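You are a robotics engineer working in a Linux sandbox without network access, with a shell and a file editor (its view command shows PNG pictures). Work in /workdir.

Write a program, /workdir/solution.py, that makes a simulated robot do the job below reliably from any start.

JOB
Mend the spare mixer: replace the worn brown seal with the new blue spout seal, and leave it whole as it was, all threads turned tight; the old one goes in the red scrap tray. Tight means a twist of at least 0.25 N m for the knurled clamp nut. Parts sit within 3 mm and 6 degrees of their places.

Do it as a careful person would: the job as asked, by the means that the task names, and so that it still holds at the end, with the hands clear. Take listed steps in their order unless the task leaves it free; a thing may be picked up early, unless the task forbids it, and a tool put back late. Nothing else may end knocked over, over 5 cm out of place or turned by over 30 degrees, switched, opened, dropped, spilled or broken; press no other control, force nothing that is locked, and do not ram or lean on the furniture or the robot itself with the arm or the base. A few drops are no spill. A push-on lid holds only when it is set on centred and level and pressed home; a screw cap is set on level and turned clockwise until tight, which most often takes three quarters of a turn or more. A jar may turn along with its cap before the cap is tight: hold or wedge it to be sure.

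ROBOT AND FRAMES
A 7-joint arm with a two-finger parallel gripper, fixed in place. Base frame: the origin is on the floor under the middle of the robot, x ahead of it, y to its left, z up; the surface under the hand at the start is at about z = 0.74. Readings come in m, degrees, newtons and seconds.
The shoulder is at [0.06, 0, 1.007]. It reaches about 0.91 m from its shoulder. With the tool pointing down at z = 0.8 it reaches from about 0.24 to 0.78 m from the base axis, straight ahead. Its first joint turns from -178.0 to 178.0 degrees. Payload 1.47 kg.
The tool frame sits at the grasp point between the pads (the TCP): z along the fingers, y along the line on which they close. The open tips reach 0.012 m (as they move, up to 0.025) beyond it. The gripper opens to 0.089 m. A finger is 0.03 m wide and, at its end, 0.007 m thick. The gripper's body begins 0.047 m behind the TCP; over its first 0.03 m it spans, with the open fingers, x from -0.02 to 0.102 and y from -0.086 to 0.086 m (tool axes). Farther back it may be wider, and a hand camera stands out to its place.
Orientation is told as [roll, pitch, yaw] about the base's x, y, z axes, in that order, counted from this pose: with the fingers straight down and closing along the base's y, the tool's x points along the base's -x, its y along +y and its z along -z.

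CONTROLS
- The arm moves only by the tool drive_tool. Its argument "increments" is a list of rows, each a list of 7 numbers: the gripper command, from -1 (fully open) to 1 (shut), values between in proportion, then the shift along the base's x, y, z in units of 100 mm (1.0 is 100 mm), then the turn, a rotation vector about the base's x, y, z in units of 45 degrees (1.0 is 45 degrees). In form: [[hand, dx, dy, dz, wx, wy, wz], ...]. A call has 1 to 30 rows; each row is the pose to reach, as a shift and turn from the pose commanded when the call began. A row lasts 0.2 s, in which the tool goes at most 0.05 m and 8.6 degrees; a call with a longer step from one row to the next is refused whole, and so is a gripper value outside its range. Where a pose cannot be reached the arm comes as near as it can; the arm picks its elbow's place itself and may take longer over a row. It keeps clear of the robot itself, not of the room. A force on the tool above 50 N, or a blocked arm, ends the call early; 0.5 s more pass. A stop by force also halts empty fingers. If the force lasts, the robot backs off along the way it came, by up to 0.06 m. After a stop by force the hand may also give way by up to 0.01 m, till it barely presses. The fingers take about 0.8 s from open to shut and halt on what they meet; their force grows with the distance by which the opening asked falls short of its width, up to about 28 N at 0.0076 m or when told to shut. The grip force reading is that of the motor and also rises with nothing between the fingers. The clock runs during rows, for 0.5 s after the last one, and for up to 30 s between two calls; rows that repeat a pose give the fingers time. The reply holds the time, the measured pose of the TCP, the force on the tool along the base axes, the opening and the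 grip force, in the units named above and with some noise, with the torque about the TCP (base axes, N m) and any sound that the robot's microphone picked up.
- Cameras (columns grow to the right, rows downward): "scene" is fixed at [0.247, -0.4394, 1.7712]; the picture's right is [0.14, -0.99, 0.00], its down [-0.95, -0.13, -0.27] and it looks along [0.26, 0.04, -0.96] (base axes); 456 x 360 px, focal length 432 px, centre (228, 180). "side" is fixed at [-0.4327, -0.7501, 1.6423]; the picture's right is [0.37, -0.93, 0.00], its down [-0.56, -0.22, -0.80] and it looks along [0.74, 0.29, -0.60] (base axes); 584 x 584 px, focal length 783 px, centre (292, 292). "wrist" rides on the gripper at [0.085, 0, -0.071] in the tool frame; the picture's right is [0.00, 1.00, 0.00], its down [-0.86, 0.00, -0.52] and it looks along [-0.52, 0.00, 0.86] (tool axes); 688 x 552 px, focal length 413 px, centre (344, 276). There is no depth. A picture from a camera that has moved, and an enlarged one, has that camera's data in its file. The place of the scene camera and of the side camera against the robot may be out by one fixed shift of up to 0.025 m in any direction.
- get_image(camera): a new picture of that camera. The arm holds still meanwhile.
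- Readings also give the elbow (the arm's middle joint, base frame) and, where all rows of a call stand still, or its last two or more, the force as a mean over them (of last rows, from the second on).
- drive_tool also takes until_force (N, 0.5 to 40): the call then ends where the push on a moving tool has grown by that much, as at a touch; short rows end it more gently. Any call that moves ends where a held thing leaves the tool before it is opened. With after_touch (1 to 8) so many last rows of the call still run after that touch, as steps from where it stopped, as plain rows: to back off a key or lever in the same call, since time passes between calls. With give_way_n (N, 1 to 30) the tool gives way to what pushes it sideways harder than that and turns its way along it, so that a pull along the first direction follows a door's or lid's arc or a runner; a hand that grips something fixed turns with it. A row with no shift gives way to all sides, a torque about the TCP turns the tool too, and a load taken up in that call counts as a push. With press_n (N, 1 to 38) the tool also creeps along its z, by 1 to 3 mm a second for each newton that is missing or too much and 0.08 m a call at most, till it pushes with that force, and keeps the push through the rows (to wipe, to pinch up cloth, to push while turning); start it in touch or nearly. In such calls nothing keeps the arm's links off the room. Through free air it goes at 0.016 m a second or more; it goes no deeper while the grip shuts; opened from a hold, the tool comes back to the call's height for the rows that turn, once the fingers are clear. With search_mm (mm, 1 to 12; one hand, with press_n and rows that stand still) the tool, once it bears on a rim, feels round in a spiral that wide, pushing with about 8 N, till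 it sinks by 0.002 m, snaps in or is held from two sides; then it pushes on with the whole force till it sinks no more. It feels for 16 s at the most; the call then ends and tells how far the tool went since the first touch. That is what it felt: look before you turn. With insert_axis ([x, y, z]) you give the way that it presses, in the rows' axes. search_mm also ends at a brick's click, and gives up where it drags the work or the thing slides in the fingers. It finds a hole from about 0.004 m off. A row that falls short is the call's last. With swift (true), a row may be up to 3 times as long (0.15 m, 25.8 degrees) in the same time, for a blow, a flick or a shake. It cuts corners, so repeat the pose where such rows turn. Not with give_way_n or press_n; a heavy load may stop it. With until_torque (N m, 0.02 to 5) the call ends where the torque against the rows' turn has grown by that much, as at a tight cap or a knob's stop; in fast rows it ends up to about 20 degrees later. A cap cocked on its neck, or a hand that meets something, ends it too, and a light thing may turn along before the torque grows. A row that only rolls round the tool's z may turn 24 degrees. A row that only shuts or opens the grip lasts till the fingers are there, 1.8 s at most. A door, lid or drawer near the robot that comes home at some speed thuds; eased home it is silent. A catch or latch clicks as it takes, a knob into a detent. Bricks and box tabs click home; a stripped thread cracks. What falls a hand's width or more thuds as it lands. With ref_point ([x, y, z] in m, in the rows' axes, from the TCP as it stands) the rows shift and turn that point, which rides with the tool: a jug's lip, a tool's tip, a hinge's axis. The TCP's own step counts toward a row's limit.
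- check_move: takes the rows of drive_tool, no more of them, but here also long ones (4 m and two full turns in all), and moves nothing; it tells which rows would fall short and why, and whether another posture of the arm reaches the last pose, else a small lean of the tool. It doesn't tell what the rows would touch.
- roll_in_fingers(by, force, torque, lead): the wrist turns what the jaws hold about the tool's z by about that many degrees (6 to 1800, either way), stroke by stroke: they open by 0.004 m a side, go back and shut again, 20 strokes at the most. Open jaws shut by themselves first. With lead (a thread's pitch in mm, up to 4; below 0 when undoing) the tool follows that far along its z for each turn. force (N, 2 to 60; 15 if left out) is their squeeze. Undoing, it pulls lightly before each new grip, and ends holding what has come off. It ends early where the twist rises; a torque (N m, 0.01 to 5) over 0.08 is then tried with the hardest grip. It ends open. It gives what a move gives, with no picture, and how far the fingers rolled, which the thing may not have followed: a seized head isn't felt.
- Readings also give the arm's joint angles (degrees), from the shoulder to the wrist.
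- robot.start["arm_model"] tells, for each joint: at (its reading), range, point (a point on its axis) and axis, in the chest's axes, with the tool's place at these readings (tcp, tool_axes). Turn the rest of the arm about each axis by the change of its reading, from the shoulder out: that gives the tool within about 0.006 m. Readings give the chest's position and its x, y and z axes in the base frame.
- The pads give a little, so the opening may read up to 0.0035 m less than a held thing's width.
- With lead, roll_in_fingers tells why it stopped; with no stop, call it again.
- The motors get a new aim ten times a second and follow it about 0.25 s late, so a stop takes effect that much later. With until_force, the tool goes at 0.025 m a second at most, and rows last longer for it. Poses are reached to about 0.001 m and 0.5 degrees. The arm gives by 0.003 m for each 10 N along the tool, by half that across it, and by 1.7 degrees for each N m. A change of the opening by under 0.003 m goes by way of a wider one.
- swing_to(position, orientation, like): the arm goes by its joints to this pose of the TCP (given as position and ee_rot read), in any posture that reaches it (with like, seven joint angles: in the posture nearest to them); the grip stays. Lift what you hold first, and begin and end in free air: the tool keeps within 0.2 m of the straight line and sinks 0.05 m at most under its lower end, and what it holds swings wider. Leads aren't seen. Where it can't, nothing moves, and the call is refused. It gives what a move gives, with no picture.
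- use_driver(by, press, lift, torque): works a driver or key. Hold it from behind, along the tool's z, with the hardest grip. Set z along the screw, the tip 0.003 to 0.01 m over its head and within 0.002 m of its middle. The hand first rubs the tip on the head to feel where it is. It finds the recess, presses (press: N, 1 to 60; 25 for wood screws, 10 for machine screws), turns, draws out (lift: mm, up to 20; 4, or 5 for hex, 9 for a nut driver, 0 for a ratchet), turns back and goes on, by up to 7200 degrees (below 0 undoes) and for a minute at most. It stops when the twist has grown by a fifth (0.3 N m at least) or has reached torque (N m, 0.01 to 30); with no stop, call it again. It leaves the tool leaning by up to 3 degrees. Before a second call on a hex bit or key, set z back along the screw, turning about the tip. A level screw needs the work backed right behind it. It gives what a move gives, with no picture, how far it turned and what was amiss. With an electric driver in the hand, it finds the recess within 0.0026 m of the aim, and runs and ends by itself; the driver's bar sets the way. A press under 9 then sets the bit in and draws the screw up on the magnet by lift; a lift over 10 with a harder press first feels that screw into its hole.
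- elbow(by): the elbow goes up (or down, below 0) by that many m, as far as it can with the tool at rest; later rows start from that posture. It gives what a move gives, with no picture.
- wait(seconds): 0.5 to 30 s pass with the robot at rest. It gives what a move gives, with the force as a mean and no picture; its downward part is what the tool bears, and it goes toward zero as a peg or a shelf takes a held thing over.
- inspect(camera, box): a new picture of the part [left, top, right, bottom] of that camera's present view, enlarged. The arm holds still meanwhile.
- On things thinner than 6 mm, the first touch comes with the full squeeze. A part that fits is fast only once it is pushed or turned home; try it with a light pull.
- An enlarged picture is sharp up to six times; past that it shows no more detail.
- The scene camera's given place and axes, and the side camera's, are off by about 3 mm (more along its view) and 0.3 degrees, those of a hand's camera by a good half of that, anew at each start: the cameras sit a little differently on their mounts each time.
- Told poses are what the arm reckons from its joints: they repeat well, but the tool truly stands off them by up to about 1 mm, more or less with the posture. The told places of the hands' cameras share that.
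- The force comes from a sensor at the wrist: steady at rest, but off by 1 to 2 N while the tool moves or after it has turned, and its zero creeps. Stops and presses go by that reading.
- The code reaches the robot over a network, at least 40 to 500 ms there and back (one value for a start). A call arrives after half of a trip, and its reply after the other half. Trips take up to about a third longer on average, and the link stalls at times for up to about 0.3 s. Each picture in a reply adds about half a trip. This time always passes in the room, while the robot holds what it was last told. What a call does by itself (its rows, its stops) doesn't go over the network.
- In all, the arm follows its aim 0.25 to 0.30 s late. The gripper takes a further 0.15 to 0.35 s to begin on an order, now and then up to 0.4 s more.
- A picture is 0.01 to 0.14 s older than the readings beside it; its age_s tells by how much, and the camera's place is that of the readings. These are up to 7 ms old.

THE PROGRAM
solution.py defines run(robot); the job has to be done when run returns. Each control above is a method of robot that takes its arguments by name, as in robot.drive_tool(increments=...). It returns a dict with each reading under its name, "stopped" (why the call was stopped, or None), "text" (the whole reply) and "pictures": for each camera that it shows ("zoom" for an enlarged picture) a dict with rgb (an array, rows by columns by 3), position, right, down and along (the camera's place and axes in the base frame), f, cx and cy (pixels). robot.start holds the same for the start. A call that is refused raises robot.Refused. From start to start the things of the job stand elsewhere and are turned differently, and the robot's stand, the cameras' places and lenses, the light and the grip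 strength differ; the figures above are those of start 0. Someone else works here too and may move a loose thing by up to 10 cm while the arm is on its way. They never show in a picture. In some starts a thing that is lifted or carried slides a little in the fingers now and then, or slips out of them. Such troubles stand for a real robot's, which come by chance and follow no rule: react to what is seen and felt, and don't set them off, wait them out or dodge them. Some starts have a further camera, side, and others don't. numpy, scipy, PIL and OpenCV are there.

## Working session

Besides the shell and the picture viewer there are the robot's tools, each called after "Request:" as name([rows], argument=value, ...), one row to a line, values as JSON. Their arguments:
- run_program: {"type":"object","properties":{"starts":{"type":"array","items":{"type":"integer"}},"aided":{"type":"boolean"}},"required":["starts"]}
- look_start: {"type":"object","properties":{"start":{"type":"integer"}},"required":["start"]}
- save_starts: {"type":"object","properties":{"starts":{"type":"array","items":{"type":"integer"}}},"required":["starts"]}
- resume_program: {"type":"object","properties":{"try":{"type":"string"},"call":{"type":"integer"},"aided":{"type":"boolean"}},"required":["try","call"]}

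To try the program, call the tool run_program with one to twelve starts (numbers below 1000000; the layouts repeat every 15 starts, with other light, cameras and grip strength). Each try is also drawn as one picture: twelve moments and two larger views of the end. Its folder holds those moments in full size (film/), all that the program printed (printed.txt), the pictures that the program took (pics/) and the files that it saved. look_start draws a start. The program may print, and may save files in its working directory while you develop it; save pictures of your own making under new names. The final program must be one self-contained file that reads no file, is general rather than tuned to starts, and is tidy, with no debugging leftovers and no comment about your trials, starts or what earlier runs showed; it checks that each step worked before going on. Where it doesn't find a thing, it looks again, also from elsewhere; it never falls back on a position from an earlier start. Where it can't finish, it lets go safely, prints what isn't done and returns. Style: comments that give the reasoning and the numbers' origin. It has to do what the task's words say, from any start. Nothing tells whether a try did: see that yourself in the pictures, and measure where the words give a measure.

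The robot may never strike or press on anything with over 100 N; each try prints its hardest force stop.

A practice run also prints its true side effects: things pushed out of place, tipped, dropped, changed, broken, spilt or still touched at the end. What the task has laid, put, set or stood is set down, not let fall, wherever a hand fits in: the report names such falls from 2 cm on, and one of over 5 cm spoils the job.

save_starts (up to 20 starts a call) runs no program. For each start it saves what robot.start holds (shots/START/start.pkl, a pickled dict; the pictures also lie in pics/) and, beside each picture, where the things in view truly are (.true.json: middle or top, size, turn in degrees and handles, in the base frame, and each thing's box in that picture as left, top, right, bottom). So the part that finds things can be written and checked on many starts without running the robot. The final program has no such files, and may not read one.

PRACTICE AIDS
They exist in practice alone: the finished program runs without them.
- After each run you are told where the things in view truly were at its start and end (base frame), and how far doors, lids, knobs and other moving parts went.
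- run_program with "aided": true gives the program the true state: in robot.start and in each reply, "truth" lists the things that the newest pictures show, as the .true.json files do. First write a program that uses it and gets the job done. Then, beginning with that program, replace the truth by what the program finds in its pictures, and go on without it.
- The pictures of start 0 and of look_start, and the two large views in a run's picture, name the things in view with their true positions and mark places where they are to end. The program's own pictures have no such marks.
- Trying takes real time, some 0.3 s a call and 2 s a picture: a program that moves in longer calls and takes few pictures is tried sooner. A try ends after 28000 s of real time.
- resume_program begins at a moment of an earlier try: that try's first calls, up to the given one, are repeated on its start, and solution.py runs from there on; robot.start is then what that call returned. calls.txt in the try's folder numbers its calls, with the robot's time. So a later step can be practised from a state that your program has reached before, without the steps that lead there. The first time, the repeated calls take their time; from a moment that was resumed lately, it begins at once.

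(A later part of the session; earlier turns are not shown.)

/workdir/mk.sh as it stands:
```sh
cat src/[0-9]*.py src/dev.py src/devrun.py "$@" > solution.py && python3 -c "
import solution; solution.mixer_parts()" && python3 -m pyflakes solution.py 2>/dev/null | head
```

Request:
run_program(starts=[20,21,22,23,24,25,26,27,28,29,30,31])

```text
start 20: the program ran to its end; ended at 735 s after 319 calls; force stops 0; side effects: none; picture: runs/034_start20/film.png
truly, at the start (base frame, m): blue spout seal middle [0.641, -0.25, 0.759], turned -163.0 degrees; swivel spout middle [0.509, -0.509, 0.847], turned -45.0 degrees; slide ring middle [0.558, -0.46, 0.86], turned -45.0 degrees; dome cover middle [0.559, -0.46, 0.88], turned -45.0 degrees; mixer handle middle [0.535, -0.483, 0.911], turned -45.0 degrees; worn brown seal middle [0.558, -0.46, 0.813], turned -45.0 degrees; mixer scrap top [0.455, -0.605, 0.744], turned 169.0 degrees
truly, at the end (base frame, m): blue spout seal middle [0.559, -0.46, 0.813], turned 169.0 degrees; swivel spout middle [0.508, -0.509, 0.847], turned -46.0 degrees; slide ring middle [0.559, -0.46, 0.86], turned -46.0 degrees; mixer cartridge middle [0.558, -0.46, 0.876], turned -45.0 degrees; knurled clamp nut middle [0.559, -0.46, 0.874], turned 85.0 degrees; dome cover middle [0.559, -0.46, 0.88], turned -45.0 degrees; mixer handle middle [0.535, -0.483, 0.911], turned -45.0 degrees; worn brown seal middle [0.459, -0.61, 0.747], turned -57.0 degrees; mixer scrap top [0.455, -0.606, 0.744], turned 169.0 degrees; red scrap tray middle [0.455, -0.606, 0.751], turned 169.0 degrees; mixer parts board middle [0.71, -0.314, 0.762], turned -163.0 degrees; mixer leaflet middle [0.898, -0.636, 0.873], turned -134.0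 degrees
The mixer is whole again with the blue seal; the brown one is in the tray.

start 21: the program ran to its end; ended at 794 s after 359 calls; force stops 0; side effects: none; picture: runs/034_start21/film.png
truly, at the start (base frame, m): blue spout seal middle [0.604, 0.617, 0.759], turned -88.0 degrees; swivel spout middle [0.57, 0.35, 0.847], turned 0.0 degrees; slide ring middle [0.57, 0.419, 0.86], turned 0.0 degrees; knurled clamp nut middle [0.57, 0.42, 0.874], turned 0.0 degrees; dome cover middle [0.57, 0.42, 0.88], turned 0.0 degrees; mixer handle middle [0.57, 0.387, 0.911], turned 0.0 degrees; worn brown seal middle [0.57, 0.42, 0.813], turned 0.0 degrees; mixer scrap top [0.609, 0.275, 0.744], turned -140.0 degrees
truly, at the end (base frame, m): blue spout seal middle [0.57, 0.42, 0.813], turned -94.0 degrees; swivel spout middle [0.569, 0.35, 0.847], turned -1.0 degrees; slide ring middle [0.57, 0.42, 0.86], turned 7.0 degrees; mixer cartridge middle [0.57, 0.42, 0.876], turned 0.0 degrees; knurled clamp nut middle [0.57, 0.42, 0.874], turned 91.0 degrees; dome cover middle [0.57, 0.42, 0.88], turned 0.0 degrees; mixer handle middle [0.57, 0.387, 0.911], turned 0.0 degrees; worn brown seal middle [0.614, 0.278, 0.747], turned -8.0 degrees; mixer scrap top [0.609, 0.275, 0.744], turned -140.0 degrees; red scrap tray middle [0.609, 0.275, 0.751], turned -140.0 degrees; mixer parts board middle [0.685, 0.668, 0.762], turned -88.0 degrees; mixer leaflet middle [0.949, 0.382, 0.873], turned -84.0 degrees
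The mixer is whole again with the blue seal; the brown one is in the tray.

start 22: the program ran to its end; ended at 843 s after 314 calls; force stops 0; side effects: none; picture: runs/034_start22/film.png
truly, at the start (base frame, m): blue spout seal middle [0.218, 0.591, 0.759], turned -13.0 degrees; swivel spout middle [0.439, 0.509, 0.847], turned 45.0 degrees; slide ring middle [0.389, 0.558, 0.86], turned 45.0 degrees; knurled clamp nut middle [0.389, 0.559, 0.874], turned 45.0 degrees; dome cover middle [0.389, 0.559, 0.88], turned 45.0 degrees; mixer handle middle [0.412, 0.535, 0.911], turned 45.0 degrees; worn brown seal middle [0.389, 0.559, 0.813], turned 45.0 degrees; mixer scrap top [0.518, 0.463, 0.744], turned 74.0 degrees
truly, at the end (base frame, m): blue spout seal middle [0.389, 0.558, 0.813], turned -28.0 degrees; swivel spout middle [0.438, 0.509, 0.847], turned 44.0 degrees; slide ring middle [0.389, 0.559, 0.86], turned 44.0 degrees; mixer cartridge middle [0.389, 0.559, 0.876], turned 45.0 degrees; knurled clamp nut middle [0.389, 0.559, 0.874], turned -178.0 degrees; dome cover middle [0.389, 0.559, 0.88], turned 39.0 degrees; mixer handle middle [0.413, 0.536, 0.911], turned 46.0 degrees; worn brown seal middle [0.523, 0.468, 0.747], turned 31.0 degrees; mixer scrap top [0.519, 0.464, 0.744], turned 74.0 degrees; red scrap tray middle [0.519, 0.464, 0.751], turned 74.0 degrees; mixer parts board middle [0.189, 0.681, 0.762], turned -13.0 degrees; mixer leaflet middle [0.567, 0.838, 0.873], turned -27.0 degrees
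The mixer is whole again with the blue seal; the brown one is in the tray.

start 23: the program ran to its end; ended at 740 s after 322 calls; force stops 0; side effects: none; picture: runs/034_start23/film.png
truly, at the start (base frame, m): blue spout seal middle [0.703, -0.092, 0.759], turned -109.0 degrees; swivel spout middle [0.58, -0.297, 0.847], turned -45.0 degrees; slide ring middle [0.629, -0.248, 0.86], turned -45.0 degrees; knurled clamp nut middle [0.629, -0.248, 0.874], turned -45.0 degrees; dome cover middle [0.629, -0.248, 0.88], turned -45.0 degrees; mixer handle middle [0.606, -0.271, 0.911], turned -45.0 degrees; worn brown seal middle [0.629, -0.248, 0.813], turned -45.0 degrees; mixer scrap top [0.509, -0.502, 0.744], turned -135.0 degrees; filter housing middle [0.325, -0.559, 0.805], turned -135.0 degrees
truly, at the end (base frame, m): blue spout seal middle [0.629, -0.248, 0.813], turned -117.0 degrees; swivel spout middle [0.579, -0.297, 0.847], turned -46.0 degrees; slide ring middle [0.63, -0.247, 0.86], turned -46.0 degrees; mixer cartridge middle [0.629, -0.248, 0.876], turned -45.0 degrees; knurled clamp nut middle [0.629, -0.248, 0.874], turned 70.0 degrees; dome cover middle [0.629, -0.248, 0.88], turned -45.0 degrees; mixer handle middle [0.606, -0.271, 0.911], turned -44.0 degrees; worn brown seal middle [0.514, -0.507, 0.747], turned -66.0 degrees; mixer scrap top [0.51, -0.503, 0.744], turned -135.0 degrees; mixer leaflet middle [0.826, -0.5, 0.873], turned -139.0 degrees; mixer parts board middle [0.796, -0.074, 0.762], turned -109.0 degrees; red scrap tray middle [0.51, -0.503, 0.751], turned -135.0 degrees
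The mixer is whole again with the blue seal; the brown one is in the tray.

start 24: the program ran to its end; ended at 782 s after 310 calls; force stops 0; side effects: none; picture: runs/034_start24/film.png
truly, at the start (base frame, m): blue spout seal middle [0.805, -0.108, 0.759], turned -145.0 degrees; swivel spout middle [0.58, -0.297, 0.847], turned -45.0 degrees; slide ring middle [0.629, -0.248, 0.86], turned -45.0 degrees; knurled clamp nut middle [0.629, -0.248, 0.874], turned -45.0 degrees; dome cover middle [0.629, -0.248, 0.88], turned -45.0 degrees; mixer handle middle [0.606, -0.271, 0.911], turned -45.0 degrees; worn brown seal middle [0.629, -0.248, 0.813], turned -45.0 degrees; mixer scrap top [0.551, -0.388, 0.744], turned 64.0 degrees
truly, at the end (base frame, m): blue spout seal middle [0.629, -0.248, 0.813], turned -170.0 degrees; swivel spout middle [0.579, -0.296, 0.847], turned -46.0 degrees; slide ring middle [0.63, -0.247, 0.86], turned -37.0 degrees; mixer cartridge middle [0.629, -0.248, 0.876], turned -45.0 degrees; knurled clamp nut middle [0.629, -0.248, 0.874], turned 68.0 degrees; dome cover middle [0.629, -0.248, 0.88], turned -45.0 degrees; mixer handle middle [0.606, -0.271, 0.911], turned -45.0 degrees; worn brown seal middle [0.557, -0.385, 0.747], turned 4.0 degrees; mixer scrap top [0.552, -0.388, 0.744], turned 64.0 degrees; red scrap tray middle [0.552, -0.388, 0.751], turned 64.0 degrees; mixer parts board middle [0.891, -0.148, 0.762], turned -145.0 degrees; mixer leaflet middle [0.804, -0.567, 0.873], turned -121.0 degrees
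The mixer is whole again with the blue seal; the brown one is in the tray.

start 25: the program ran to its end; ended at 889 s after 338 calls; force stops 0; side effects: none; picture: runs/034_start25/film.png
truly, at the start (base frame, m): blue spout seal middle [0.578, 0.425, 0.759], turned -114.0 degrees; swivel spout middle [0.62, 0.1, 0.847], turned 0.0 degrees; slide ring middle [0.62, 0.17, 0.86], turned 0.0 degrees; knurled clamp nut middle [0.62, 0.17, 0.874], turned 0.0 degrees; dome cover middle [0.62, 0.17, 0.88], turned 0.0 degrees; mixer handle middle [0.62, 0.137, 0.911], turned 0.0 degrees; worn brown seal middle [0.62, 0.17, 0.813], turned 0.0 degrees; mixer scrap top [0.696, 0.026, 0.744], turned -81.0 degrees
truly, at the end (base frame, m): blue spout seal middle [0.62, 0.171, 0.813], turned -142.0 degrees; swivel spout middle [0.62, 0.1, 0.847], turned 0.0 degrees; slide ring middle [0.62, 0.17, 0.86], turned -8.0 degrees; mixer cartridge middle [0.62, 0.17, 0.876], turned 0.0 degrees; knurled clamp nut middle [0.62, 0.17, 0.874], turned 107.0 degrees; dome cover middle [0.62, 0.17, 0.88], turned 0.0 degrees; mixer handle middle [0.62, 0.137, 0.911], turned 0.0 degrees; worn brown seal middle [0.699, 0.031, 0.747], turned 55.0 degrees; mixer scrap top [0.697, 0.026, 0.744], turned -81.0 degrees; red scrap tray middle [0.697, 0.026, 0.751], turned -81.0 degrees; mixer parts board middle [0.672, 0.436, 0.762], turned -114.0 degrees; mixer leaflet middle [0.978, 0.263, 0.873], turned -85.0 degrees
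handle: it is not in the fingers
The mixer is whole again with the blue seal; the brown one is in the tray.

start 26: the program ran to its end; ended at 743 s after 318 calls; force stops 0; side effects: none; picture: runs/034_start26/film.png
truly, at the start (base frame, m): blue spout seal middle [0.722, -0.099, 0.759], turned -116.0 degrees; swivel spout middle [0.65, -0.297, 0.847], turned -45.0 degrees; slide ring middle [0.7, -0.248, 0.86], turned -45.0 degrees; knurled clamp nut middle [0.7, -0.248, 0.874], turned -45.0 degrees; dome cover middle [0.7, -0.248, 0.88], turned -45.0 degrees; mixer handle middle [0.677, -0.271, 0.911], turned -45.0 degrees; worn brown seal middle [0.7, -0.248, 0.813], turned -45.0 degrees; mixer scrap top [0.596, -0.369, 0.744], turned 7.0 degrees; filter housing middle [0.396, -0.559, 0.805], turned -135.0 degrees
truly, at the end (base frame, m): blue spout seal middle [0.7, -0.248, 0.813], turned -94.0 degrees; swivel spout middle [0.65, -0.297, 0.847], turned -46.0 degrees; slide ring middle [0.701, -0.247, 0.86], turned -47.0 degrees; mixer cartridge middle [0.7, -0.248, 0.876], turned -45.0 degrees; knurled clamp nut middle [0.7, -0.248, 0.874], turned 64.0 degrees; dome cover middle [0.7, -0.248, 0.88], turned -45.0 degrees; mixer handle middle [0.677, -0.271, 0.911], turned -45.0 degrees; worn brown seal middle [0.601, -0.372, 0.747], turned -59.0 degrees; mixer scrap top [0.596, -0.369, 0.744], turned 7.0 degrees; red scrap tray middle [0.596, -0.369, 0.751], turned 7.0 degrees; mixer leaflet middle [0.927, -0.395, 0.873], turned -130.0 degrees; mixer parts board middle [0.82, -0.09, 0.762], turned -117.0 degrees
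The mixer is whole again with the blue seal; the brown one is in the tray.

start 27: the program ran to its end; ended at 725 s after 316 calls; force stops 0; side effects: none; picture: runs/034_start27/film.png
truly, at the start (base frame, m): blue spout seal middle [0.272, 0.616, 0.759], turned -12.0 degrees; swivel spout middle [0.439, 0.509, 0.847], turned 45.0 degrees; slide ring middle [0.389, 0.558, 0.86], turned 45.0 degrees; knurled clamp nut middle [0.389, 0.559, 0.874], turned 45.0 degrees; dome cover middle [0.389, 0.559, 0.88], turned 45.0 degrees; mixer handle middle [0.412, 0.535, 0.911], turned 45.0 degrees; worn brown seal middle [0.389, 0.559, 0.813], turned 45.0 degrees; mixer scrap top [0.479, 0.438, 0.744], turned -61.0 degrees; filter housing middle [0.7, 0.255, 0.805], turned -45.0 degrees; red scrap tray middle [0.479, 0.438, 0.751], turned -61.0 degrees; filter housing middle [0.764, 0.318, 0.805], turned -45.0 degrees
truly, at the end (base frame, m): blue spout seal middle [0.389, 0.559, 0.813], turned -27.0 degrees; swivel spout middle [0.438, 0.508, 0.847], turned 44.0 degrees; slide ring middle [0.388, 0.559, 0.86], turned 45.0 degrees; mixer cartridge middle [0.389, 0.559, 0.876], turned 45.0 degrees; knurled clamp nut middle [0.389, 0.559, 0.874], turned -176.0 degrees; dome cover middle [0.389, 0.559, 0.88], turned 45.0 degrees; mixer handle middle [0.412, 0.535, 0.911], turned 45.0 degrees; worn brown seal middle [0.482, 0.441, 0.747], turned 31.0 degrees; mixer scrap top [0.479, 0.438, 0.744], turned -61.0 degrees; red scrap tray middle [0.479, 0.438, 0.751], turned -61.0 degrees; mixer parts board middle [0.242, 0.706, 0.762], turned -12.0 degrees; mixer leaflet middle [0.604, 0.785, 0.873], turned -51.0 degrees
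The mixer is whole again with the blue seal; the brown one is in the tray.

start 28: the program ran to its end; ended at 1460 s after 477 calls; force stops 0; side effects: none; picture: runs/034_start28/film.png
truly, at the start (base frame, m): blue spout seal middle [0.591, 0.275, 0.759], turned -97.0 degrees; swivel spout middle [0.67, 0.0, 0.847], turned 0.0 degrees; slide ring middle [0.67, 0.07, 0.86], turned 0.0 degrees; knurled clamp nut middle [0.67, 0.07, 0.874], turned 0.0 degrees; dome cover middle [0.67, 0.07, 0.88], turned 0.0 degrees; mixer handle middle [0.67, 0.037, 0.911], turned 0.0 degrees; worn brown seal middle [0.67, 0.07, 0.813], turned 0.0 degrees; mixer scrap top [0.765, -0.195, 0.744], turned -90.0 degrees; filter housing middle [0.675, -0.365, 0.805], turned -90.0 degrees
truly, at the end (base frame, m): blue spout seal middle [0.671, 0.07, 0.813], turned -138.0 degrees; swivel spout middle [0.669, 0.0, 0.847], turned -1.0 degrees; slide ring middle [0.67, 0.071, 0.86], turned -12.0 degrees; mixer cartridge middle [0.67, 0.07, 0.876], turned 0.0 degrees; knurled clamp nut middle [0.67, 0.07, 0.874], turned 137.0 degrees; dome cover middle [0.67, 0.07, 0.88], turned 0.0 degrees; mixer handle middle [0.67, 0.037, 0.911], turned 0.0 degrees; worn brown seal middle [0.771, -0.196, 0.747], turned -19.0 degrees; mixer scrap top [0.766, -0.195, 0.744], turned -90.0 degrees; mixer leaflet middle [0.981, 0.034, 0.873], turned -95.0 degrees; mixer parts board middle [0.679, 0.312, 0.762], turned -97.0 degrees; red scrap tray middle [0.766, -0.195, 0.751], turned -90.0 degrees
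handle: it slipped out of the fingers
handle: a pose was out of reach
handle: it slipped out of the fingers
The mixer is whole again with the blue seal; the brown one is in the tray.

start 29: the program ran to its end; ended at 756 s after 358 calls; force stops 0; side effects: none; picture: runs/034_start29/film.png
truly, at the start (base frame, m): blue spout seal middle [0.252, 0.506, 0.759], turned -39.0 degrees; swivel spout middle [0.509, 0.438, 0.847], turned 45.0 degrees; slide ring middle [0.46, 0.488, 0.86], turned 45.0 degrees; knurled clamp nut middle [0.46, 0.488, 0.874], turned 45.0 degrees; dome cover middle [0.46, 0.488, 0.88], turned 45.0 degrees; mixer handle middle [0.483, 0.465, 0.911], turned 45.0 degrees; worn brown seal middle [0.46, 0.488, 0.813], turned 45.0 degrees; mixer scrap top [0.714, 0.368, 0.744], turned -45.0 degrees
truly, at the end (base frame, m): blue spout seal middle [0.46, 0.488, 0.813], turned -49.0 degrees; swivel spout middle [0.508, 0.438, 0.847], turned 44.0 degrees; slide ring middle [0.46, 0.489, 0.86], turned 44.0 degrees; mixer cartridge middle [0.46, 0.488, 0.876], turned 45.0 degrees; knurled clamp nut middle [0.46, 0.488, 0.874], turned 176.0 degrees; dome cover middle [0.46, 0.488, 0.88], turned 45.0 degrees; mixer handle middle [0.483, 0.465, 0.911], turned 45.0 degrees; worn brown seal middle [0.718, 0.37, 0.747], turned 16.0 degrees; mixer scrap top [0.715, 0.368, 0.744], turned -45.0 degrees; mixer parts board middle [0.266, 0.6, 0.762], turned -39.0 degrees; mixer leaflet middle [0.675, 0.725, 0.873], turned -44.0 degrees; red scrap tray middle [0.715, 0.368, 0.751], turned -45.0 degrees
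The mixer is whole again with the blue seal; the brown one is in the tray.

start 30: the program ran to its end; ended at 883 s after 347 calls; force stops 0; side effects: none; picture: runs/034_start30/film.png
truly, at the start (base frame, m): blue spout seal middle [0.691, -0.237, 0.759], turned -161.0 degrees; swivel spout middle [0.474, -0.474, 0.847], turned -45.0 degrees; slide ring middle [0.523, -0.425, 0.86], turned -45.0 degrees; knurled clamp nut middle [0.523, -0.424, 0.874], turned -45.0 degrees; dome cover middle [0.523, -0.424, 0.88], turned -45.0 degrees; mixer handle middle [0.5, -0.448, 0.911], turned -45.0 degrees; worn brown seal middle [0.523, -0.424, 0.813], turned -45.0 degrees; mixer scrap top [0.403, -0.679, 0.744], turned -135.0 degrees
truly, at the end (base frame, m): blue spout seal middle [0.523, -0.424, 0.813], turned 170.0 degrees; swivel spout middle [0.473, -0.473, 0.847], turned -46.0 degrees; slide ring middle [0.524, -0.424, 0.86], turned -47.0 degrees; mixer cartridge middle [0.523, -0.424, 0.876], turned -45.0 degrees; knurled clamp nut middle [0.523, -0.424, 0.874], turned 99.0 degrees; dome cover middle [0.523, -0.424, 0.88], turned -51.0 degrees; mixer handle middle [0.5, -0.448, 0.911], turned -45.0 degrees; worn brown seal middle [0.405, -0.682, 0.747], turned -68.0 degrees; mixer scrap top [0.403, -0.68, 0.744], turned -135.0 degrees; mixer parts board middle [0.763, -0.299, 0.762], turned -161.0 degrees; red scrap tray middle [0.403, -0.68, 0.751], turned -135.0 degrees; mixer leaflet middle [0.792, -0.677, 0.873], turned -129.0 degrees
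clamp nut: it is not in the fingers
clamp nut: it is not in the fingers
The mixer is whole again with the blue seal; the brown one is in the tray.

start 31: the program ran to its end; ended at 835 s after 362 calls; force stops 0; side effects: none; picture: runs/034_start31/film.png
truly, at the start (base frame, m): blue spout seal middle [0.154, 0.779, 0.759], turned -16.0 degrees; swivel spout middle [0.297, 0.58, 0.847], turned 45.0 degrees; slide ring middle [0.248, 0.629, 0.86], turned 45.0 degrees; knurled clamp nut middle [0.247, 0.629, 0.874], turned 45.0 degrees; dome cover middle [0.247, 0.629, 0.88], turned 45.0 degrees; mixer handle middle [0.271, 0.606, 0.911], turned 45.0 degrees; worn brown seal middle [0.248, 0.629, 0.813], turned 45.0 degrees; mixer scrap top [0.502, 0.509, 0.744], turned -45.0 degrees
truly, at the end (base frame, m): blue spout seal middle [0.247, 0.629, 0.813], turned -28.0 degrees; swivel spout middle [0.297, 0.579, 0.847], turned 44.0 degrees; slide ring middle [0.247, 0.63, 0.86], turned 35.0 degrees; mixer cartridge middle [0.247, 0.629, 0.876], turned 45.0 degrees; knurled clamp nut middle [0.247, 0.629, 0.874], turned 158.0 degrees; dome cover middle [0.247, 0.629, 0.88], turned 56.0 degrees; mixer handle middle [0.271, 0.606, 0.911], turned 45.0 degrees; worn brown seal middle [0.506, 0.514, 0.747], turned 15.0 degrees; mixer scrap top [0.503, 0.51, 0.744], turned -45.0 degrees; mixer parts board middle [0.13, 0.871, 0.762], turned -16.0 degrees; red scrap tray middle [0.503, 0.51, 0.751], turned -45.0 degrees; mixer leaflet middle [0.569, 0.833, 0.873], turned -44.0 degrees
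dome cover: it slipped out of the fingers
handle: it slipped out of the fingers
The mixer is whole again with the blue seal; the brown one is in the tray.
```

View /workdir/runs/034_start28/film.png

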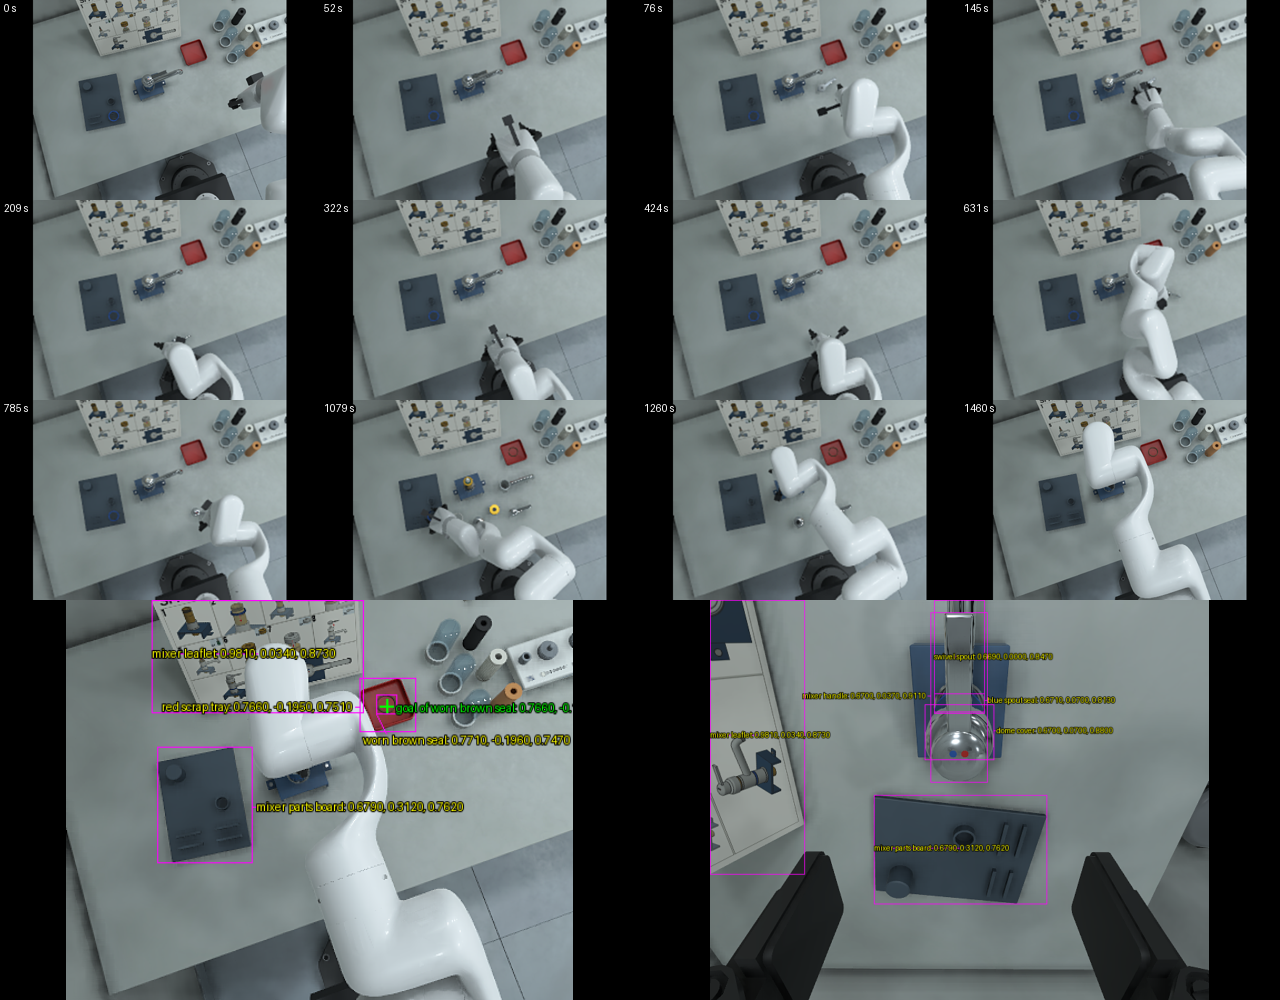

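```bash
cd /workdir; cp solution.py sol_v4.py; ls runs/034_start28 | head; grep -h roll_in runs/034_start28/calls.txt | cut -c1-400; head -5 runs/034_start28/calls.txt | cut -c1-300
```

```text
calls.txt
film
film.png
pics
printed.txt
solution.py
421 1344.1 s roll_in_fingers
1 4.2 s swing_to
2 6.0 s drive_tool
3 6.2 s get_image
4 20.8 s drive_tool
5 20.9 s get_image
```

```bash
cd /workdir && sh mk.sh; grep -h "^[0-9]* roll" runs/023_start*/log.txt | cut -c1-420 | head -4
```

```text
334 roll<tighten<screw_home t829.9 [0.247,0.629,0.8898] [0.1,-0.3,-151.7] F[-0.29,-0.44,0.64] M[0.08,-0.01,0.0] g0.0713/0.1 E=1.19 ['fingers rolled: 112.0','strokes: 3','stopped: the twist at the wrist rose to the torque asked for']
249 roll<tighten<screw_home t593.1 [0.6996,-0.2472,0.8892] [0.5,0.4,165.9] F[-0.96,0.44,1.44] M[-0.05,-0.12,0.02] g0.0713/0.1 E=1.16 ['fingers rolled: 82.0','strokes: 3','stopped: the twist at the wrist rose to the torque asked for']
263 roll<tighten<straighten_spout t642.3 [0.7007,-0.2468,0.8889] [0.0,-0.1,-146.9] F[-0.27,-0.15,0.07] M[0.05,-0.02,0.0] g0.0715/0.0 E=1.15 ['fingers rolled: 1.0','strokes: 2','stopped: the twist at the wrist rose to the torque asked for']
249 roll<tighten<screw_home t575.4 [0.3883,0.5591,0.8884] [-0.1,-0.3,-167.9] F[0.04,1.4,1.26] M[-0.2,0.01,0.02] g0.072/0.1 E=1.19 ['fingers rolled: 69.0','strokes: 3','stopped: the twist at the wrist rose to the torque asked for']
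```

Request:
run_program(starts=[32,33,34,35,36,37,38,39,40,41,42,43], aided=true)

```text
start 32: the program ran to its end; ended at 936 s after 168 calls; force stops 0; side effects: none; picture: runs/035_start32/film.png
truly, at the start (base frame, m): blue spout seal middle [0.636, 0.338, 0.759], turned -121.0 degrees; swivel spout middle [0.67, 0.05, 0.847], turned 0.0 degrees; slide ring middle [0.67, 0.12, 0.86], turned 0.0 degrees; knurled clamp nut middle [0.67, 0.12, 0.874], turned 0.0 degrees; dome cover middle [0.67, 0.12, 0.88], turned 0.0 degrees; mixer handle middle [0.67, 0.087, 0.911], turned 0.0 degrees; worn brown seal middle [0.67, 0.12, 0.813], turned 0.0 degrees; mixer scrap top [0.765, -0.145, 0.744], turned -90.0 degrees; filter housing middle [0.675, -0.315, 0.805], turned -90.0 degrees; orange ceramic cartridge middle [0.675, -0.41, 0.788], turned -90.0 degrees
truly, at the end (base frame, m): blue spout seal middle [0.636, 0.338, 0.759], turned -121.0 degrees; swivel spout middle [0.657, 0.067, 0.837], turned -22.0 degrees; slide ring middle [0.571, 0.248, 0.742], turned 0.0 degrees; mixer cartridge middle [0.67, 0.121, 0.876], turned 0.0 degrees; knurled clamp nut middle [0.527, 0.05, 0.751], turned 123.0 degrees; dome cover middle [0.519, 0.17, 0.752], turned 0.0 degrees; mixer handle middle [0.487, -0.074, 0.757], turned 0.0 degrees; worn brown seal middle [0.67, 0.12, 0.813], turned 0.0 degrees; mixer scrap top [0.765, -0.145, 0.744], turned -90.0 degrees; filter housing middle [0.675, -0.315, 0.805], turned -90.0 degrees; orange ceramic cartridge middle [0.675, -0.41, 0.788], turned -90.0 degrees; filter housing middle [0.765, -0.315, 0.805], turned -90.0 degrees
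spout: it slipped out of the fingers
spout: the spout was not found
Could not take off the spout: the spout was not found.

start 33: the program ran to its end; ended at 772 s after 324 calls; force stops 0; side effects: none; picture: runs/035_start33/film.png
truly, at the start (base frame, m): blue spout seal middle [0.345, 0.595, 0.759], turned -11.0 degrees; swivel spout middle [0.509, 0.438, 0.847], turned 45.0 degrees; slide ring middle [0.46, 0.488, 0.86], turned 45.0 degrees; knurled clamp nut middle [0.46, 0.488, 0.874], turned 45.0 degrees; dome cover middle [0.46, 0.488, 0.88], turned 45.0 degrees; mixer handle middle [0.483, 0.465, 0.911], turned 45.0 degrees; worn brown seal middle [0.46, 0.488, 0.813], turned 45.0 degrees; mixer scrap top [0.714, 0.368, 0.744], turned -45.0 degrees
truly, at the end (base frame, m): blue spout seal middle [0.46, 0.488, 0.813], turned -35.0 degrees; swivel spout middle [0.509, 0.438, 0.847], turned 45.0 degrees; slide ring middle [0.459, 0.488, 0.86], turned 44.0 degrees; mixer cartridge middle [0.46, 0.488, 0.876], turned 45.0 degrees; knurled clamp nut middle [0.46, 0.488, 0.874], turned 177.0 degrees; dome cover middle [0.46, 0.488, 0.88], turned 45.0 degrees; mixer handle middle [0.483, 0.465, 0.911], turned 45.0 degrees; worn brown seal middle [0.72, 0.371, 0.747], turned 19.0 degrees; mixer scrap top [0.716, 0.368, 0.744], turned -45.0 degrees; mixer parts board middle [0.315, 0.685, 0.762], turned -11.0 degrees; mixer leaflet middle [0.7, 0.71, 0.873], turned -42.0 degrees; red scrap tray middle [0.716, 0.368, 0.751], turned -45.0 degrees
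The mixer is whole again with the blue seal; the brown one is in the tray.

start 34: the program ran to its end; ended at 748 s after 322 calls; force stops 0; side effects: none; picture: runs/035_start34/film.png
truly, at the start (base frame, m): blue spout seal middle [0.176, 0.66, 0.759], turned -12.0 degrees; swivel spout middle [0.368, 0.509, 0.847], turned 45.0 degrees; slide ring middle [0.319, 0.558, 0.86], turned 45.0 degrees; knurled clamp nut middle [0.318, 0.559, 0.874], turned 45.0 degrees; dome cover middle [0.318, 0.559, 0.88], turned 45.0 degrees; mixer handle middle [0.342, 0.535, 0.911], turned 45.0 degrees; worn brown seal middle [0.318, 0.559, 0.813], turned 45.0 degrees; mixer scrap top [0.573, 0.438, 0.744], turned -45.0 degrees
truly, at the end (base frame, m): blue spout seal middle [0.318, 0.558, 0.813], turned -21.0 degrees; swivel spout middle [0.367, 0.509, 0.847], turned 44.0 degrees; slide ring middle [0.318, 0.559, 0.86], turned 43.0 degrees; mixer cartridge middle [0.318, 0.559, 0.876], turned 45.0 degrees; knurled clamp nut middle [0.318, 0.559, 0.874], turned 159.0 degrees; dome cover middle [0.318, 0.559, 0.88], turned 45.0 degrees; mixer handle middle [0.342, 0.535, 0.911], turned 45.0 degrees; worn brown seal middle [0.577, 0.442, 0.747], turned 15.0 degrees; mixer scrap top [0.573, 0.438, 0.744], turned -45.0 degrees; mixer parts board middle [0.146, 0.75, 0.762], turned -12.0 degrees; mixer leaflet middle [0.623, 0.73, 0.873], turned -30.0 degrees; red scrap tray middle [0.573, 0.438, 0.751], turned -45.0 degrees
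The mixer is whole again with the blue seal; the brown one is in the tray.

start 35: the program ran to its end; ended at 709 s after 314 calls; force stops 0; side effects: none; picture: runs/035_start35/film.png
truly, at the start (base frame, m): blue spout seal middle [0.641, -0.25, 0.759], turned -163.0 degrees; swivel spout middle [0.509, -0.509, 0.847], turned -45.0 degrees; slide ring middle [0.558, -0.46, 0.86], turned -45.0 degrees; dome cover middle [0.559, -0.46, 0.88], turned -45.0 degrees; mixer handle middle [0.535, -0.483, 0.911], turned -45.0 degrees; worn brown seal middle [0.558, -0.46, 0.813], turned -45.0 degrees; mixer scrap top [0.455, -0.605, 0.744], turned 169.0 degrees
truly, at the end (base frame, m): blue spout seal middle [0.559, -0.46, 0.813], turned -177.0 degrees; swivel spout middle [0.509, -0.509, 0.847], turned -46.0 degrees; slide ring middle [0.559, -0.46, 0.86], turned -39.0 degrees; mixer cartridge middle [0.559, -0.46, 0.876], turned -45.0 degrees; knurled clamp nut middle [0.559, -0.46, 0.874], turned 90.0 degrees; dome cover middle [0.559, -0.46, 0.88], turned -45.0 degrees; mixer handle middle [0.535, -0.483, 0.911], turned -45.0 degrees; worn brown seal middle [0.459, -0.609, 0.747], turned -64.0 degrees; mixer scrap top [0.456, -0.606, 0.744], turned 169.0 degrees; red scrap tray middle [0.456, -0.606, 0.751], turned 169.0 degrees; mixer parts board middle [0.711, -0.314, 0.762], turned -163.0 degrees; mixer leaflet middle [0.898, -0.636, 0.873], turned -134.0 degrees
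The mixer is whole again with the blue seal; the brown one is in the tray.

start 36: the program ran to its end; ended at 822 s after 338 calls; force stops 0; side effects: none; picture: runs/035_start36/film.png
truly, at the start (base frame, m): blue spout seal middle [0.604, 0.617, 0.759], turned -88.0 degrees; swivel spout middle [0.57, 0.35, 0.847], turned 0.0 degrees; slide ring middle [0.57, 0.42, 0.86], turned 0.0 degrees; dome cover middle [0.57, 0.42, 0.88], turned 0.0 degrees; mixer handle middle [0.57, 0.387, 0.911], turned 0.0 degrees; worn brown seal middle [0.57, 0.42, 0.813], turned 0.0 degrees; mixer scrap top [0.609, 0.275, 0.744], turned -140.0 degrees
truly, at the end (base frame, m): blue spout seal middle [0.57, 0.42, 0.813], turned -94.0 degrees; swivel spout middle [0.569, 0.35, 0.847], turned -1.0 degrees; slide ring middle [0.57, 0.421, 0.86], turned -1.0 degrees; mixer cartridge middle [0.57, 0.42, 0.876], turned 0.0 degrees; knurled clamp nut middle [0.57, 0.42, 0.874], turned 108.0 degrees; dome cover middle [0.57, 0.42, 0.88], turned 0.0 degrees; mixer handle middle [0.57, 0.387, 0.911], turned 1.0 degrees; worn brown seal middle [0.614, 0.278, 0.747], turned -9.0 degrees; mixer scrap top [0.61, 0.276, 0.744], turned -140.0 degrees; red scrap tray middle [0.61, 0.276, 0.751], turned -140.0 degrees; mixer parts board middle [0.685, 0.669, 0.762], turned -88.0 degrees; mixer leaflet middle [0.949, 0.382, 0.873], turned -84.0 degrees
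clamp nut: it is not in the fingers
The mixer is whole again with the blue seal; the brown one is in the tray.

start 37: the program ran to its end; ended at 723 s after 315 calls; force stops 0; side effects: none; picture: runs/035_start37/film.png
truly, at the start (base frame, m): blue spout seal middle [0.218, 0.591, 0.759], turned -13.0 degrees; swivel spout middle [0.439, 0.509, 0.847], turned 45.0 degrees; slide ring middle [0.389, 0.558, 0.86], turned 45.0 degrees; knurled clamp nut middle [0.389, 0.559, 0.874], turned 45.0 degrees; dome cover middle [0.389, 0.559, 0.88], turned 45.0 degrees; mixer handle middle [0.412, 0.535, 0.911], turned 45.0 degrees; worn brown seal middle [0.389, 0.559, 0.813], turned 45.0 degrees; mixer scrap top [0.518, 0.463, 0.744], turned 74.0 degrees; red scrap tray middle [0.518, 0.463, 0.751], turned 74.0 degrees; mixer parts board middle [0.189, 0.681, 0.762], turned -13.0 degrees
truly, at the end (base frame, m): blue spout seal middle [0.389, 0.559, 0.813], turned -29.0 degrees; swivel spout middle [0.438, 0.509, 0.847], turned 44.0 degrees; slide ring middle [0.389, 0.559, 0.86], turned 43.0 degrees; mixer cartridge middle [0.389, 0.559, 0.876], turned 45.0 degrees; knurled clamp nut middle [0.389, 0.559, 0.874], turned 179.0 degrees; dome cover middle [0.389, 0.559, 0.88], turned 45.0 degrees; mixer handle middle [0.412, 0.535, 0.911], turned 46.0 degrees; worn brown seal middle [0.522, 0.467, 0.747], turned 31.0 degrees; mixer scrap top [0.519, 0.463, 0.744], turned 74.0 degrees; red scrap tray middle [0.519, 0.463, 0.751], turned 74.0 degrees; mixer parts board middle [0.189, 0.681, 0.762], turned -13.0 degrees; mixer leaflet middle [0.567, 0.838, 0.873], turned -27.0 degrees
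The mixer is whole again with the blue seal; the brown one is in the tray.

start 38: the program ran to its end; ended at 724 s after 317 calls; force stops 0; side effects: none; picture: runs/035_start38/film.png
truly, at the start (base frame, m): blue spout seal middle [0.703, -0.092, 0.759], turned -109.0 degrees; swivel spout middle [0.58, -0.297, 0.847], turned -45.0 degrees; slide ring middle [0.629, -0.248, 0.86], turned -45.0 degrees; knurled clamp nut middle [0.629, -0.248, 0.874], turned -45.0 degrees; dome cover middle [0.629, -0.248, 0.88], turned -45.0 degrees; mixer handle middle [0.606, -0.271, 0.911], turned -45.0 degrees; worn brown seal middle [0.629, -0.248, 0.813], turned -45.0 degrees; mixer scrap top [0.509, -0.502, 0.744], turned -135.0 degrees
truly, at the end (base frame, m): blue spout seal middle [0.629, -0.248, 0.813], turned -117.0 degrees; swivel spout middle [0.58, -0.297, 0.847], turned -45.0 degrees; slide ring middle [0.63, -0.247, 0.86], turned -46.0 degrees; mixer cartridge middle [0.629, -0.248, 0.876], turned -45.0 degrees; knurled clamp nut middle [0.629, -0.248, 0.874], turned 69.0 degrees; dome cover middle [0.629, -0.248, 0.88], turned -45.0 degrees; mixer handle middle [0.606, -0.271, 0.911], turned -45.0 degrees; worn brown seal middle [0.513, -0.505, 0.747], turned -67.0 degrees; mixer scrap top [0.509, -0.503, 0.744], turned -135.0 degrees; mixer leaflet middle [0.826, -0.5, 0.873], turned -139.0 degrees; mixer parts board middle [0.796, -0.074, 0.762], turned -109.0 degrees; red scrap tray middle [0.509, -0.503, 0.751], turned -135.0 degrees
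The mixer is whole again with the blue seal; the brown one is in the tray.

start 39: the program ran to its end; ended at 1709 s after 788 calls; force stops 0; side effects: none; picture: runs/035_start39/film.png
truly, at the start (base frame, m): blue spout seal middle [0.805, -0.108, 0.759], turned -145.0 degrees; swivel spout middle [0.58, -0.297, 0.847], turned -45.0 degrees; slide ring middle [0.629, -0.248, 0.86], turned -45.0 degrees; knurled clamp nut middle [0.629, -0.248, 0.874], turned -45.0 degrees; dome cover middle [0.629, -0.248, 0.88], turned -45.0 degrees; mixer handle middle [0.606, -0.271, 0.911], turned -45.0 degrees; worn brown seal middle [0.629, -0.248, 0.813], turned -45.0 degrees; mixer scrap top [0.551, -0.388, 0.744], turned 64.0 degrees
truly, at the end (base frame, m): blue spout seal middle [0.629, -0.248, 0.813], turned -169.0 degrees; swivel spout middle [0.387, -0.382, 0.764], turned -45.0 degrees; slide ring middle [0.683, -0.097, 0.742], turned -45.0 degrees; mixer cartridge middle [0.63, -0.247, 0.876], turned -45.0 degrees; knurled clamp nut middle [0.585, -0.094, 0.751], turned 56.0 degrees; dome cover middle [0.478, -0.195, 0.752], turned -45.0 degrees; mixer handle middle [0.472, -0.082, 0.757], turned -45.0 degrees; worn brown seal middle [0.555, -0.405, 0.747], turned -50.0 degrees; mixer scrap top [0.55, -0.406, 0.744], turned 72.0 degrees; filter housing middle [0.325, -0.559, 0.805], turned -135.0 degrees; red scrap tray middle [0.55, -0.406, 0.751], turned 72.0 degrees; filter housing middle [0.389, -0.622, 0.805], turned -135.0 degrees; orange ceramic cartridge middle [0.258, -0.626, 0.788], turned -135.0 degrees; filter housing middle [0.452, -0.686, 0.805], turned -135.0 degrees; white sediment cartridge middle [0.322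, -0.689, 0.788], turned -135.0 degrees
spout: it slipped out of the fingers
spout: it sits askew in the fingers
Could not fit the spout: it failed time after time.

start 40: the program ran to its end; ended at 1213 s after 525 calls; force stops 0; side effects: none; picture: runs/035_start40/film.png
truly, at the start (base frame, m): blue spout seal middle [0.578, 0.425, 0.759], turned -114.0 degrees; swivel spout middle [0.62, 0.1, 0.847], turned 0.0 degrees; slide ring middle [0.62, 0.17, 0.86], turned 0.0 degrees; knurled clamp nut middle [0.62, 0.17, 0.874], turned 0.0 degrees; dome cover middle [0.62, 0.17, 0.88], turned 0.0 degrees; mixer handle middle [0.62, 0.137, 0.911], turned 0.0 degrees; worn brown seal middle [0.62, 0.17, 0.813], turned 0.0 degrees; mixer scrap top [0.696, 0.026, 0.744], turned -81.0 degrees
truly, at the end (base frame, m): blue spout seal middle [0.62, 0.17, 0.813], turned -132.0 degrees; swivel spout middle [0.62, 0.1, 0.847], turned 0.0 degrees; slide ring middle [0.62, 0.171, 0.86], turned -2.0 degrees; mixer cartridge middle [0.62, 0.17, 0.876], turned 0.0 degrees; knurled clamp nut middle [0.62, 0.17, 0.874], turned 132.0 degrees; dome cover middle [0.62, 0.17, 0.88], turned 0.0 degrees; mixer handle middle [0.62, 0.137, 0.911], turned 0.0 degrees; worn brown seal middle [0.702, 0.027, 0.747], turned -17.0 degrees; mixer scrap top [0.697, 0.026, 0.744], turned -81.0 degrees; red scrap tray middle [0.697, 0.026, 0.751], turned -81.0 degrees; mixer parts board middle [0.672, 0.436, 0.762], turned -114.0 degrees; mixer leaflet middle [0.978, 0.263, 0.873], turned -85.0 degrees
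blue seal: it does not go down to its seat
The mixer is whole again with the blue seal; the brown one is in the tray.

start 41: the program ran to its end; ended at 1751 s after 455 calls; force stops 0; side effects: none; picture: runs/035_start41/film.png
truly, at the start (base frame, m): blue spout seal middle [0.722, -0.098, 0.759], turned -116.0 degrees; swivel spout middle [0.65, -0.297, 0.847], turned -45.0 degrees; slide ring middle [0.7, -0.248, 0.86], turned -45.0 degrees; knurled clamp nut middle [0.7, -0.247, 0.874], turned -45.0 degrees; dome cover middle [0.7, -0.247, 0.88], turned -45.0 degrees; mixer handle middle [0.677, -0.271, 0.911], turned -45.0 degrees; worn brown seal middle [0.7, -0.248, 0.813], turned -45.0 degrees; mixer scrap top [0.596, -0.369, 0.744], turned 7.0 degrees
truly, at the end (base frame, m): blue spout seal middle [0.7, -0.248, 0.813], turned -92.0 degrees; swivel spout middle [0.557, -0.171, 0.764], turned -45.0 degrees; slide ring middle [0.457, -0.417, 0.742], turned -46.0 degrees; mixer cartridge middle [0.7, -0.247, 0.876], turned -45.0 degrees; dome cover middle [0.639, -0.019, 0.752], turned -45.0 degrees; mixer handle middle [0.486, -0.116, 0.757], turned -45.0 degrees; worn brown seal middle [0.601, -0.372, 0.747], turned -59.0 degrees; mixer scrap top [0.596, -0.369, 0.744], turned 7.0 degrees; red scrap tray middle [0.596, -0.369, 0.751], turned 7.0 degrees; mixer parts board middle [0.817, -0.091, 0.762], turned -116.0 degrees
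spout: the fingers met something on the way down
Could not fit the spout: it failed time after time.

start 42: the program ran to its end; ended at 717 s after 314 calls; force stops 0; side effects: none; picture: runs/035_start42/film.png
truly, at the start (base frame, m): blue spout seal middle [0.272, 0.616, 0.759], turned -12.0 degrees; swivel spout middle [0.439, 0.509, 0.847], turned 45.0 degrees; slide ring middle [0.389, 0.558, 0.86], turned 45.0 degrees; knurled clamp nut middle [0.389, 0.559, 0.874], turned 45.0 degrees; dome cover middle [0.389, 0.559, 0.88], turned 45.0 degrees; mixer handle middle [0.412, 0.535, 0.911], turned 45.0 degrees; worn brown seal middle [0.389, 0.559, 0.813], turned 45.0 degrees; mixer scrap top [0.479, 0.438, 0.744], turned -61.0 degrees
truly, at the end (base frame, m): blue spout seal middle [0.389, 0.558, 0.813], turned -26.0 degrees; swivel spout middle [0.438, 0.508, 0.847], turned 44.0 degrees; slide ring middle [0.388, 0.559, 0.86], turned 44.0 degrees; mixer cartridge middle [0.389, 0.559, 0.876], turned 45.0 degrees; knurled clamp nut middle [0.389, 0.559, 0.874], turned 175.0 degrees; dome cover middle [0.389, 0.559, 0.88], turned 45.0 degrees; mixer handle middle [0.412, 0.535, 0.911], turned 45.0 degrees; worn brown seal middle [0.482, 0.441, 0.747], turned 32.0 degrees; mixer scrap top [0.479, 0.438, 0.744], turned -62.0 degrees; red scrap tray middle [0.479, 0.438, 0.751], turned -62.0 degrees; mixer parts board middle [0.242, 0.706, 0.762], turned -12.0 degrees; mixer leaflet middle [0.604, 0.785, 0.873], turned -51.0 degrees
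The mixer is whole again with the blue seal; the brown one is in the tray.

start 43: the program ran to its end; ended at 951 s after 342 calls; force stops 0; side effects: none; picture: runs/035_start43/film.png
truly, at the start (base frame, m): blue spout seal middle [0.591, 0.275, 0.759], turned -97.0 degrees; swivel spout middle [0.67, 0.0, 0.847], turned 0.0 degrees; slide ring middle [0.67, 0.07, 0.86], turned 0.0 degrees; knurled clamp nut middle [0.67, 0.07, 0.874], turned 0.0 degrees; dome cover middle [0.67, 0.07, 0.88], turned 0.0 degrees; mixer handle middle [0.67, 0.037, 0.911], turned 0.0 degrees; worn brown seal middle [0.67, 0.07, 0.813], turned 0.0 degrees; mixer scrap top [0.765, -0.195, 0.744], turned -90.0 degrees; filter housing middle [0.675, -0.365, 0.805], turned -90.0 degrees
truly, at the end (base frame, m): blue spout seal middle [0.67, 0.07, 0.813], turned -138.0 degrees; swivel spout middle [0.669, 0.0, 0.847], turned -1.0 degrees; slide ring middle [0.67, 0.071, 0.86], turned -12.0 degrees; mixer cartridge middle [0.67, 0.07, 0.876], turned 0.0 degrees; knurled clamp nut middle [0.67, 0.07, 0.874], turned 130.0 degrees; dome cover middle [0.67, 0.07, 0.88], turned 0.0 degrees; mixer handle middle [0.67, 0.037, 0.911], turned 0.0 degrees; worn brown seal middle [0.77, -0.197, 0.747], turned -27.0 degrees; mixer scrap top [0.765, -0.195, 0.744], turned -90.0 degrees; mixer leaflet middle [0.981, 0.034, 0.873], turned -95.0 degrees; mixer parts board middle [0.679, 0.312, 0.762], turned -97.0 degrees; red scrap tray middle [0.765, -0.195, 0.751], turned -90.0 degrees
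slide ring: it slipped out of the fingers
The mixer is whole again with the blue seal; the brown one is in the tray.
```

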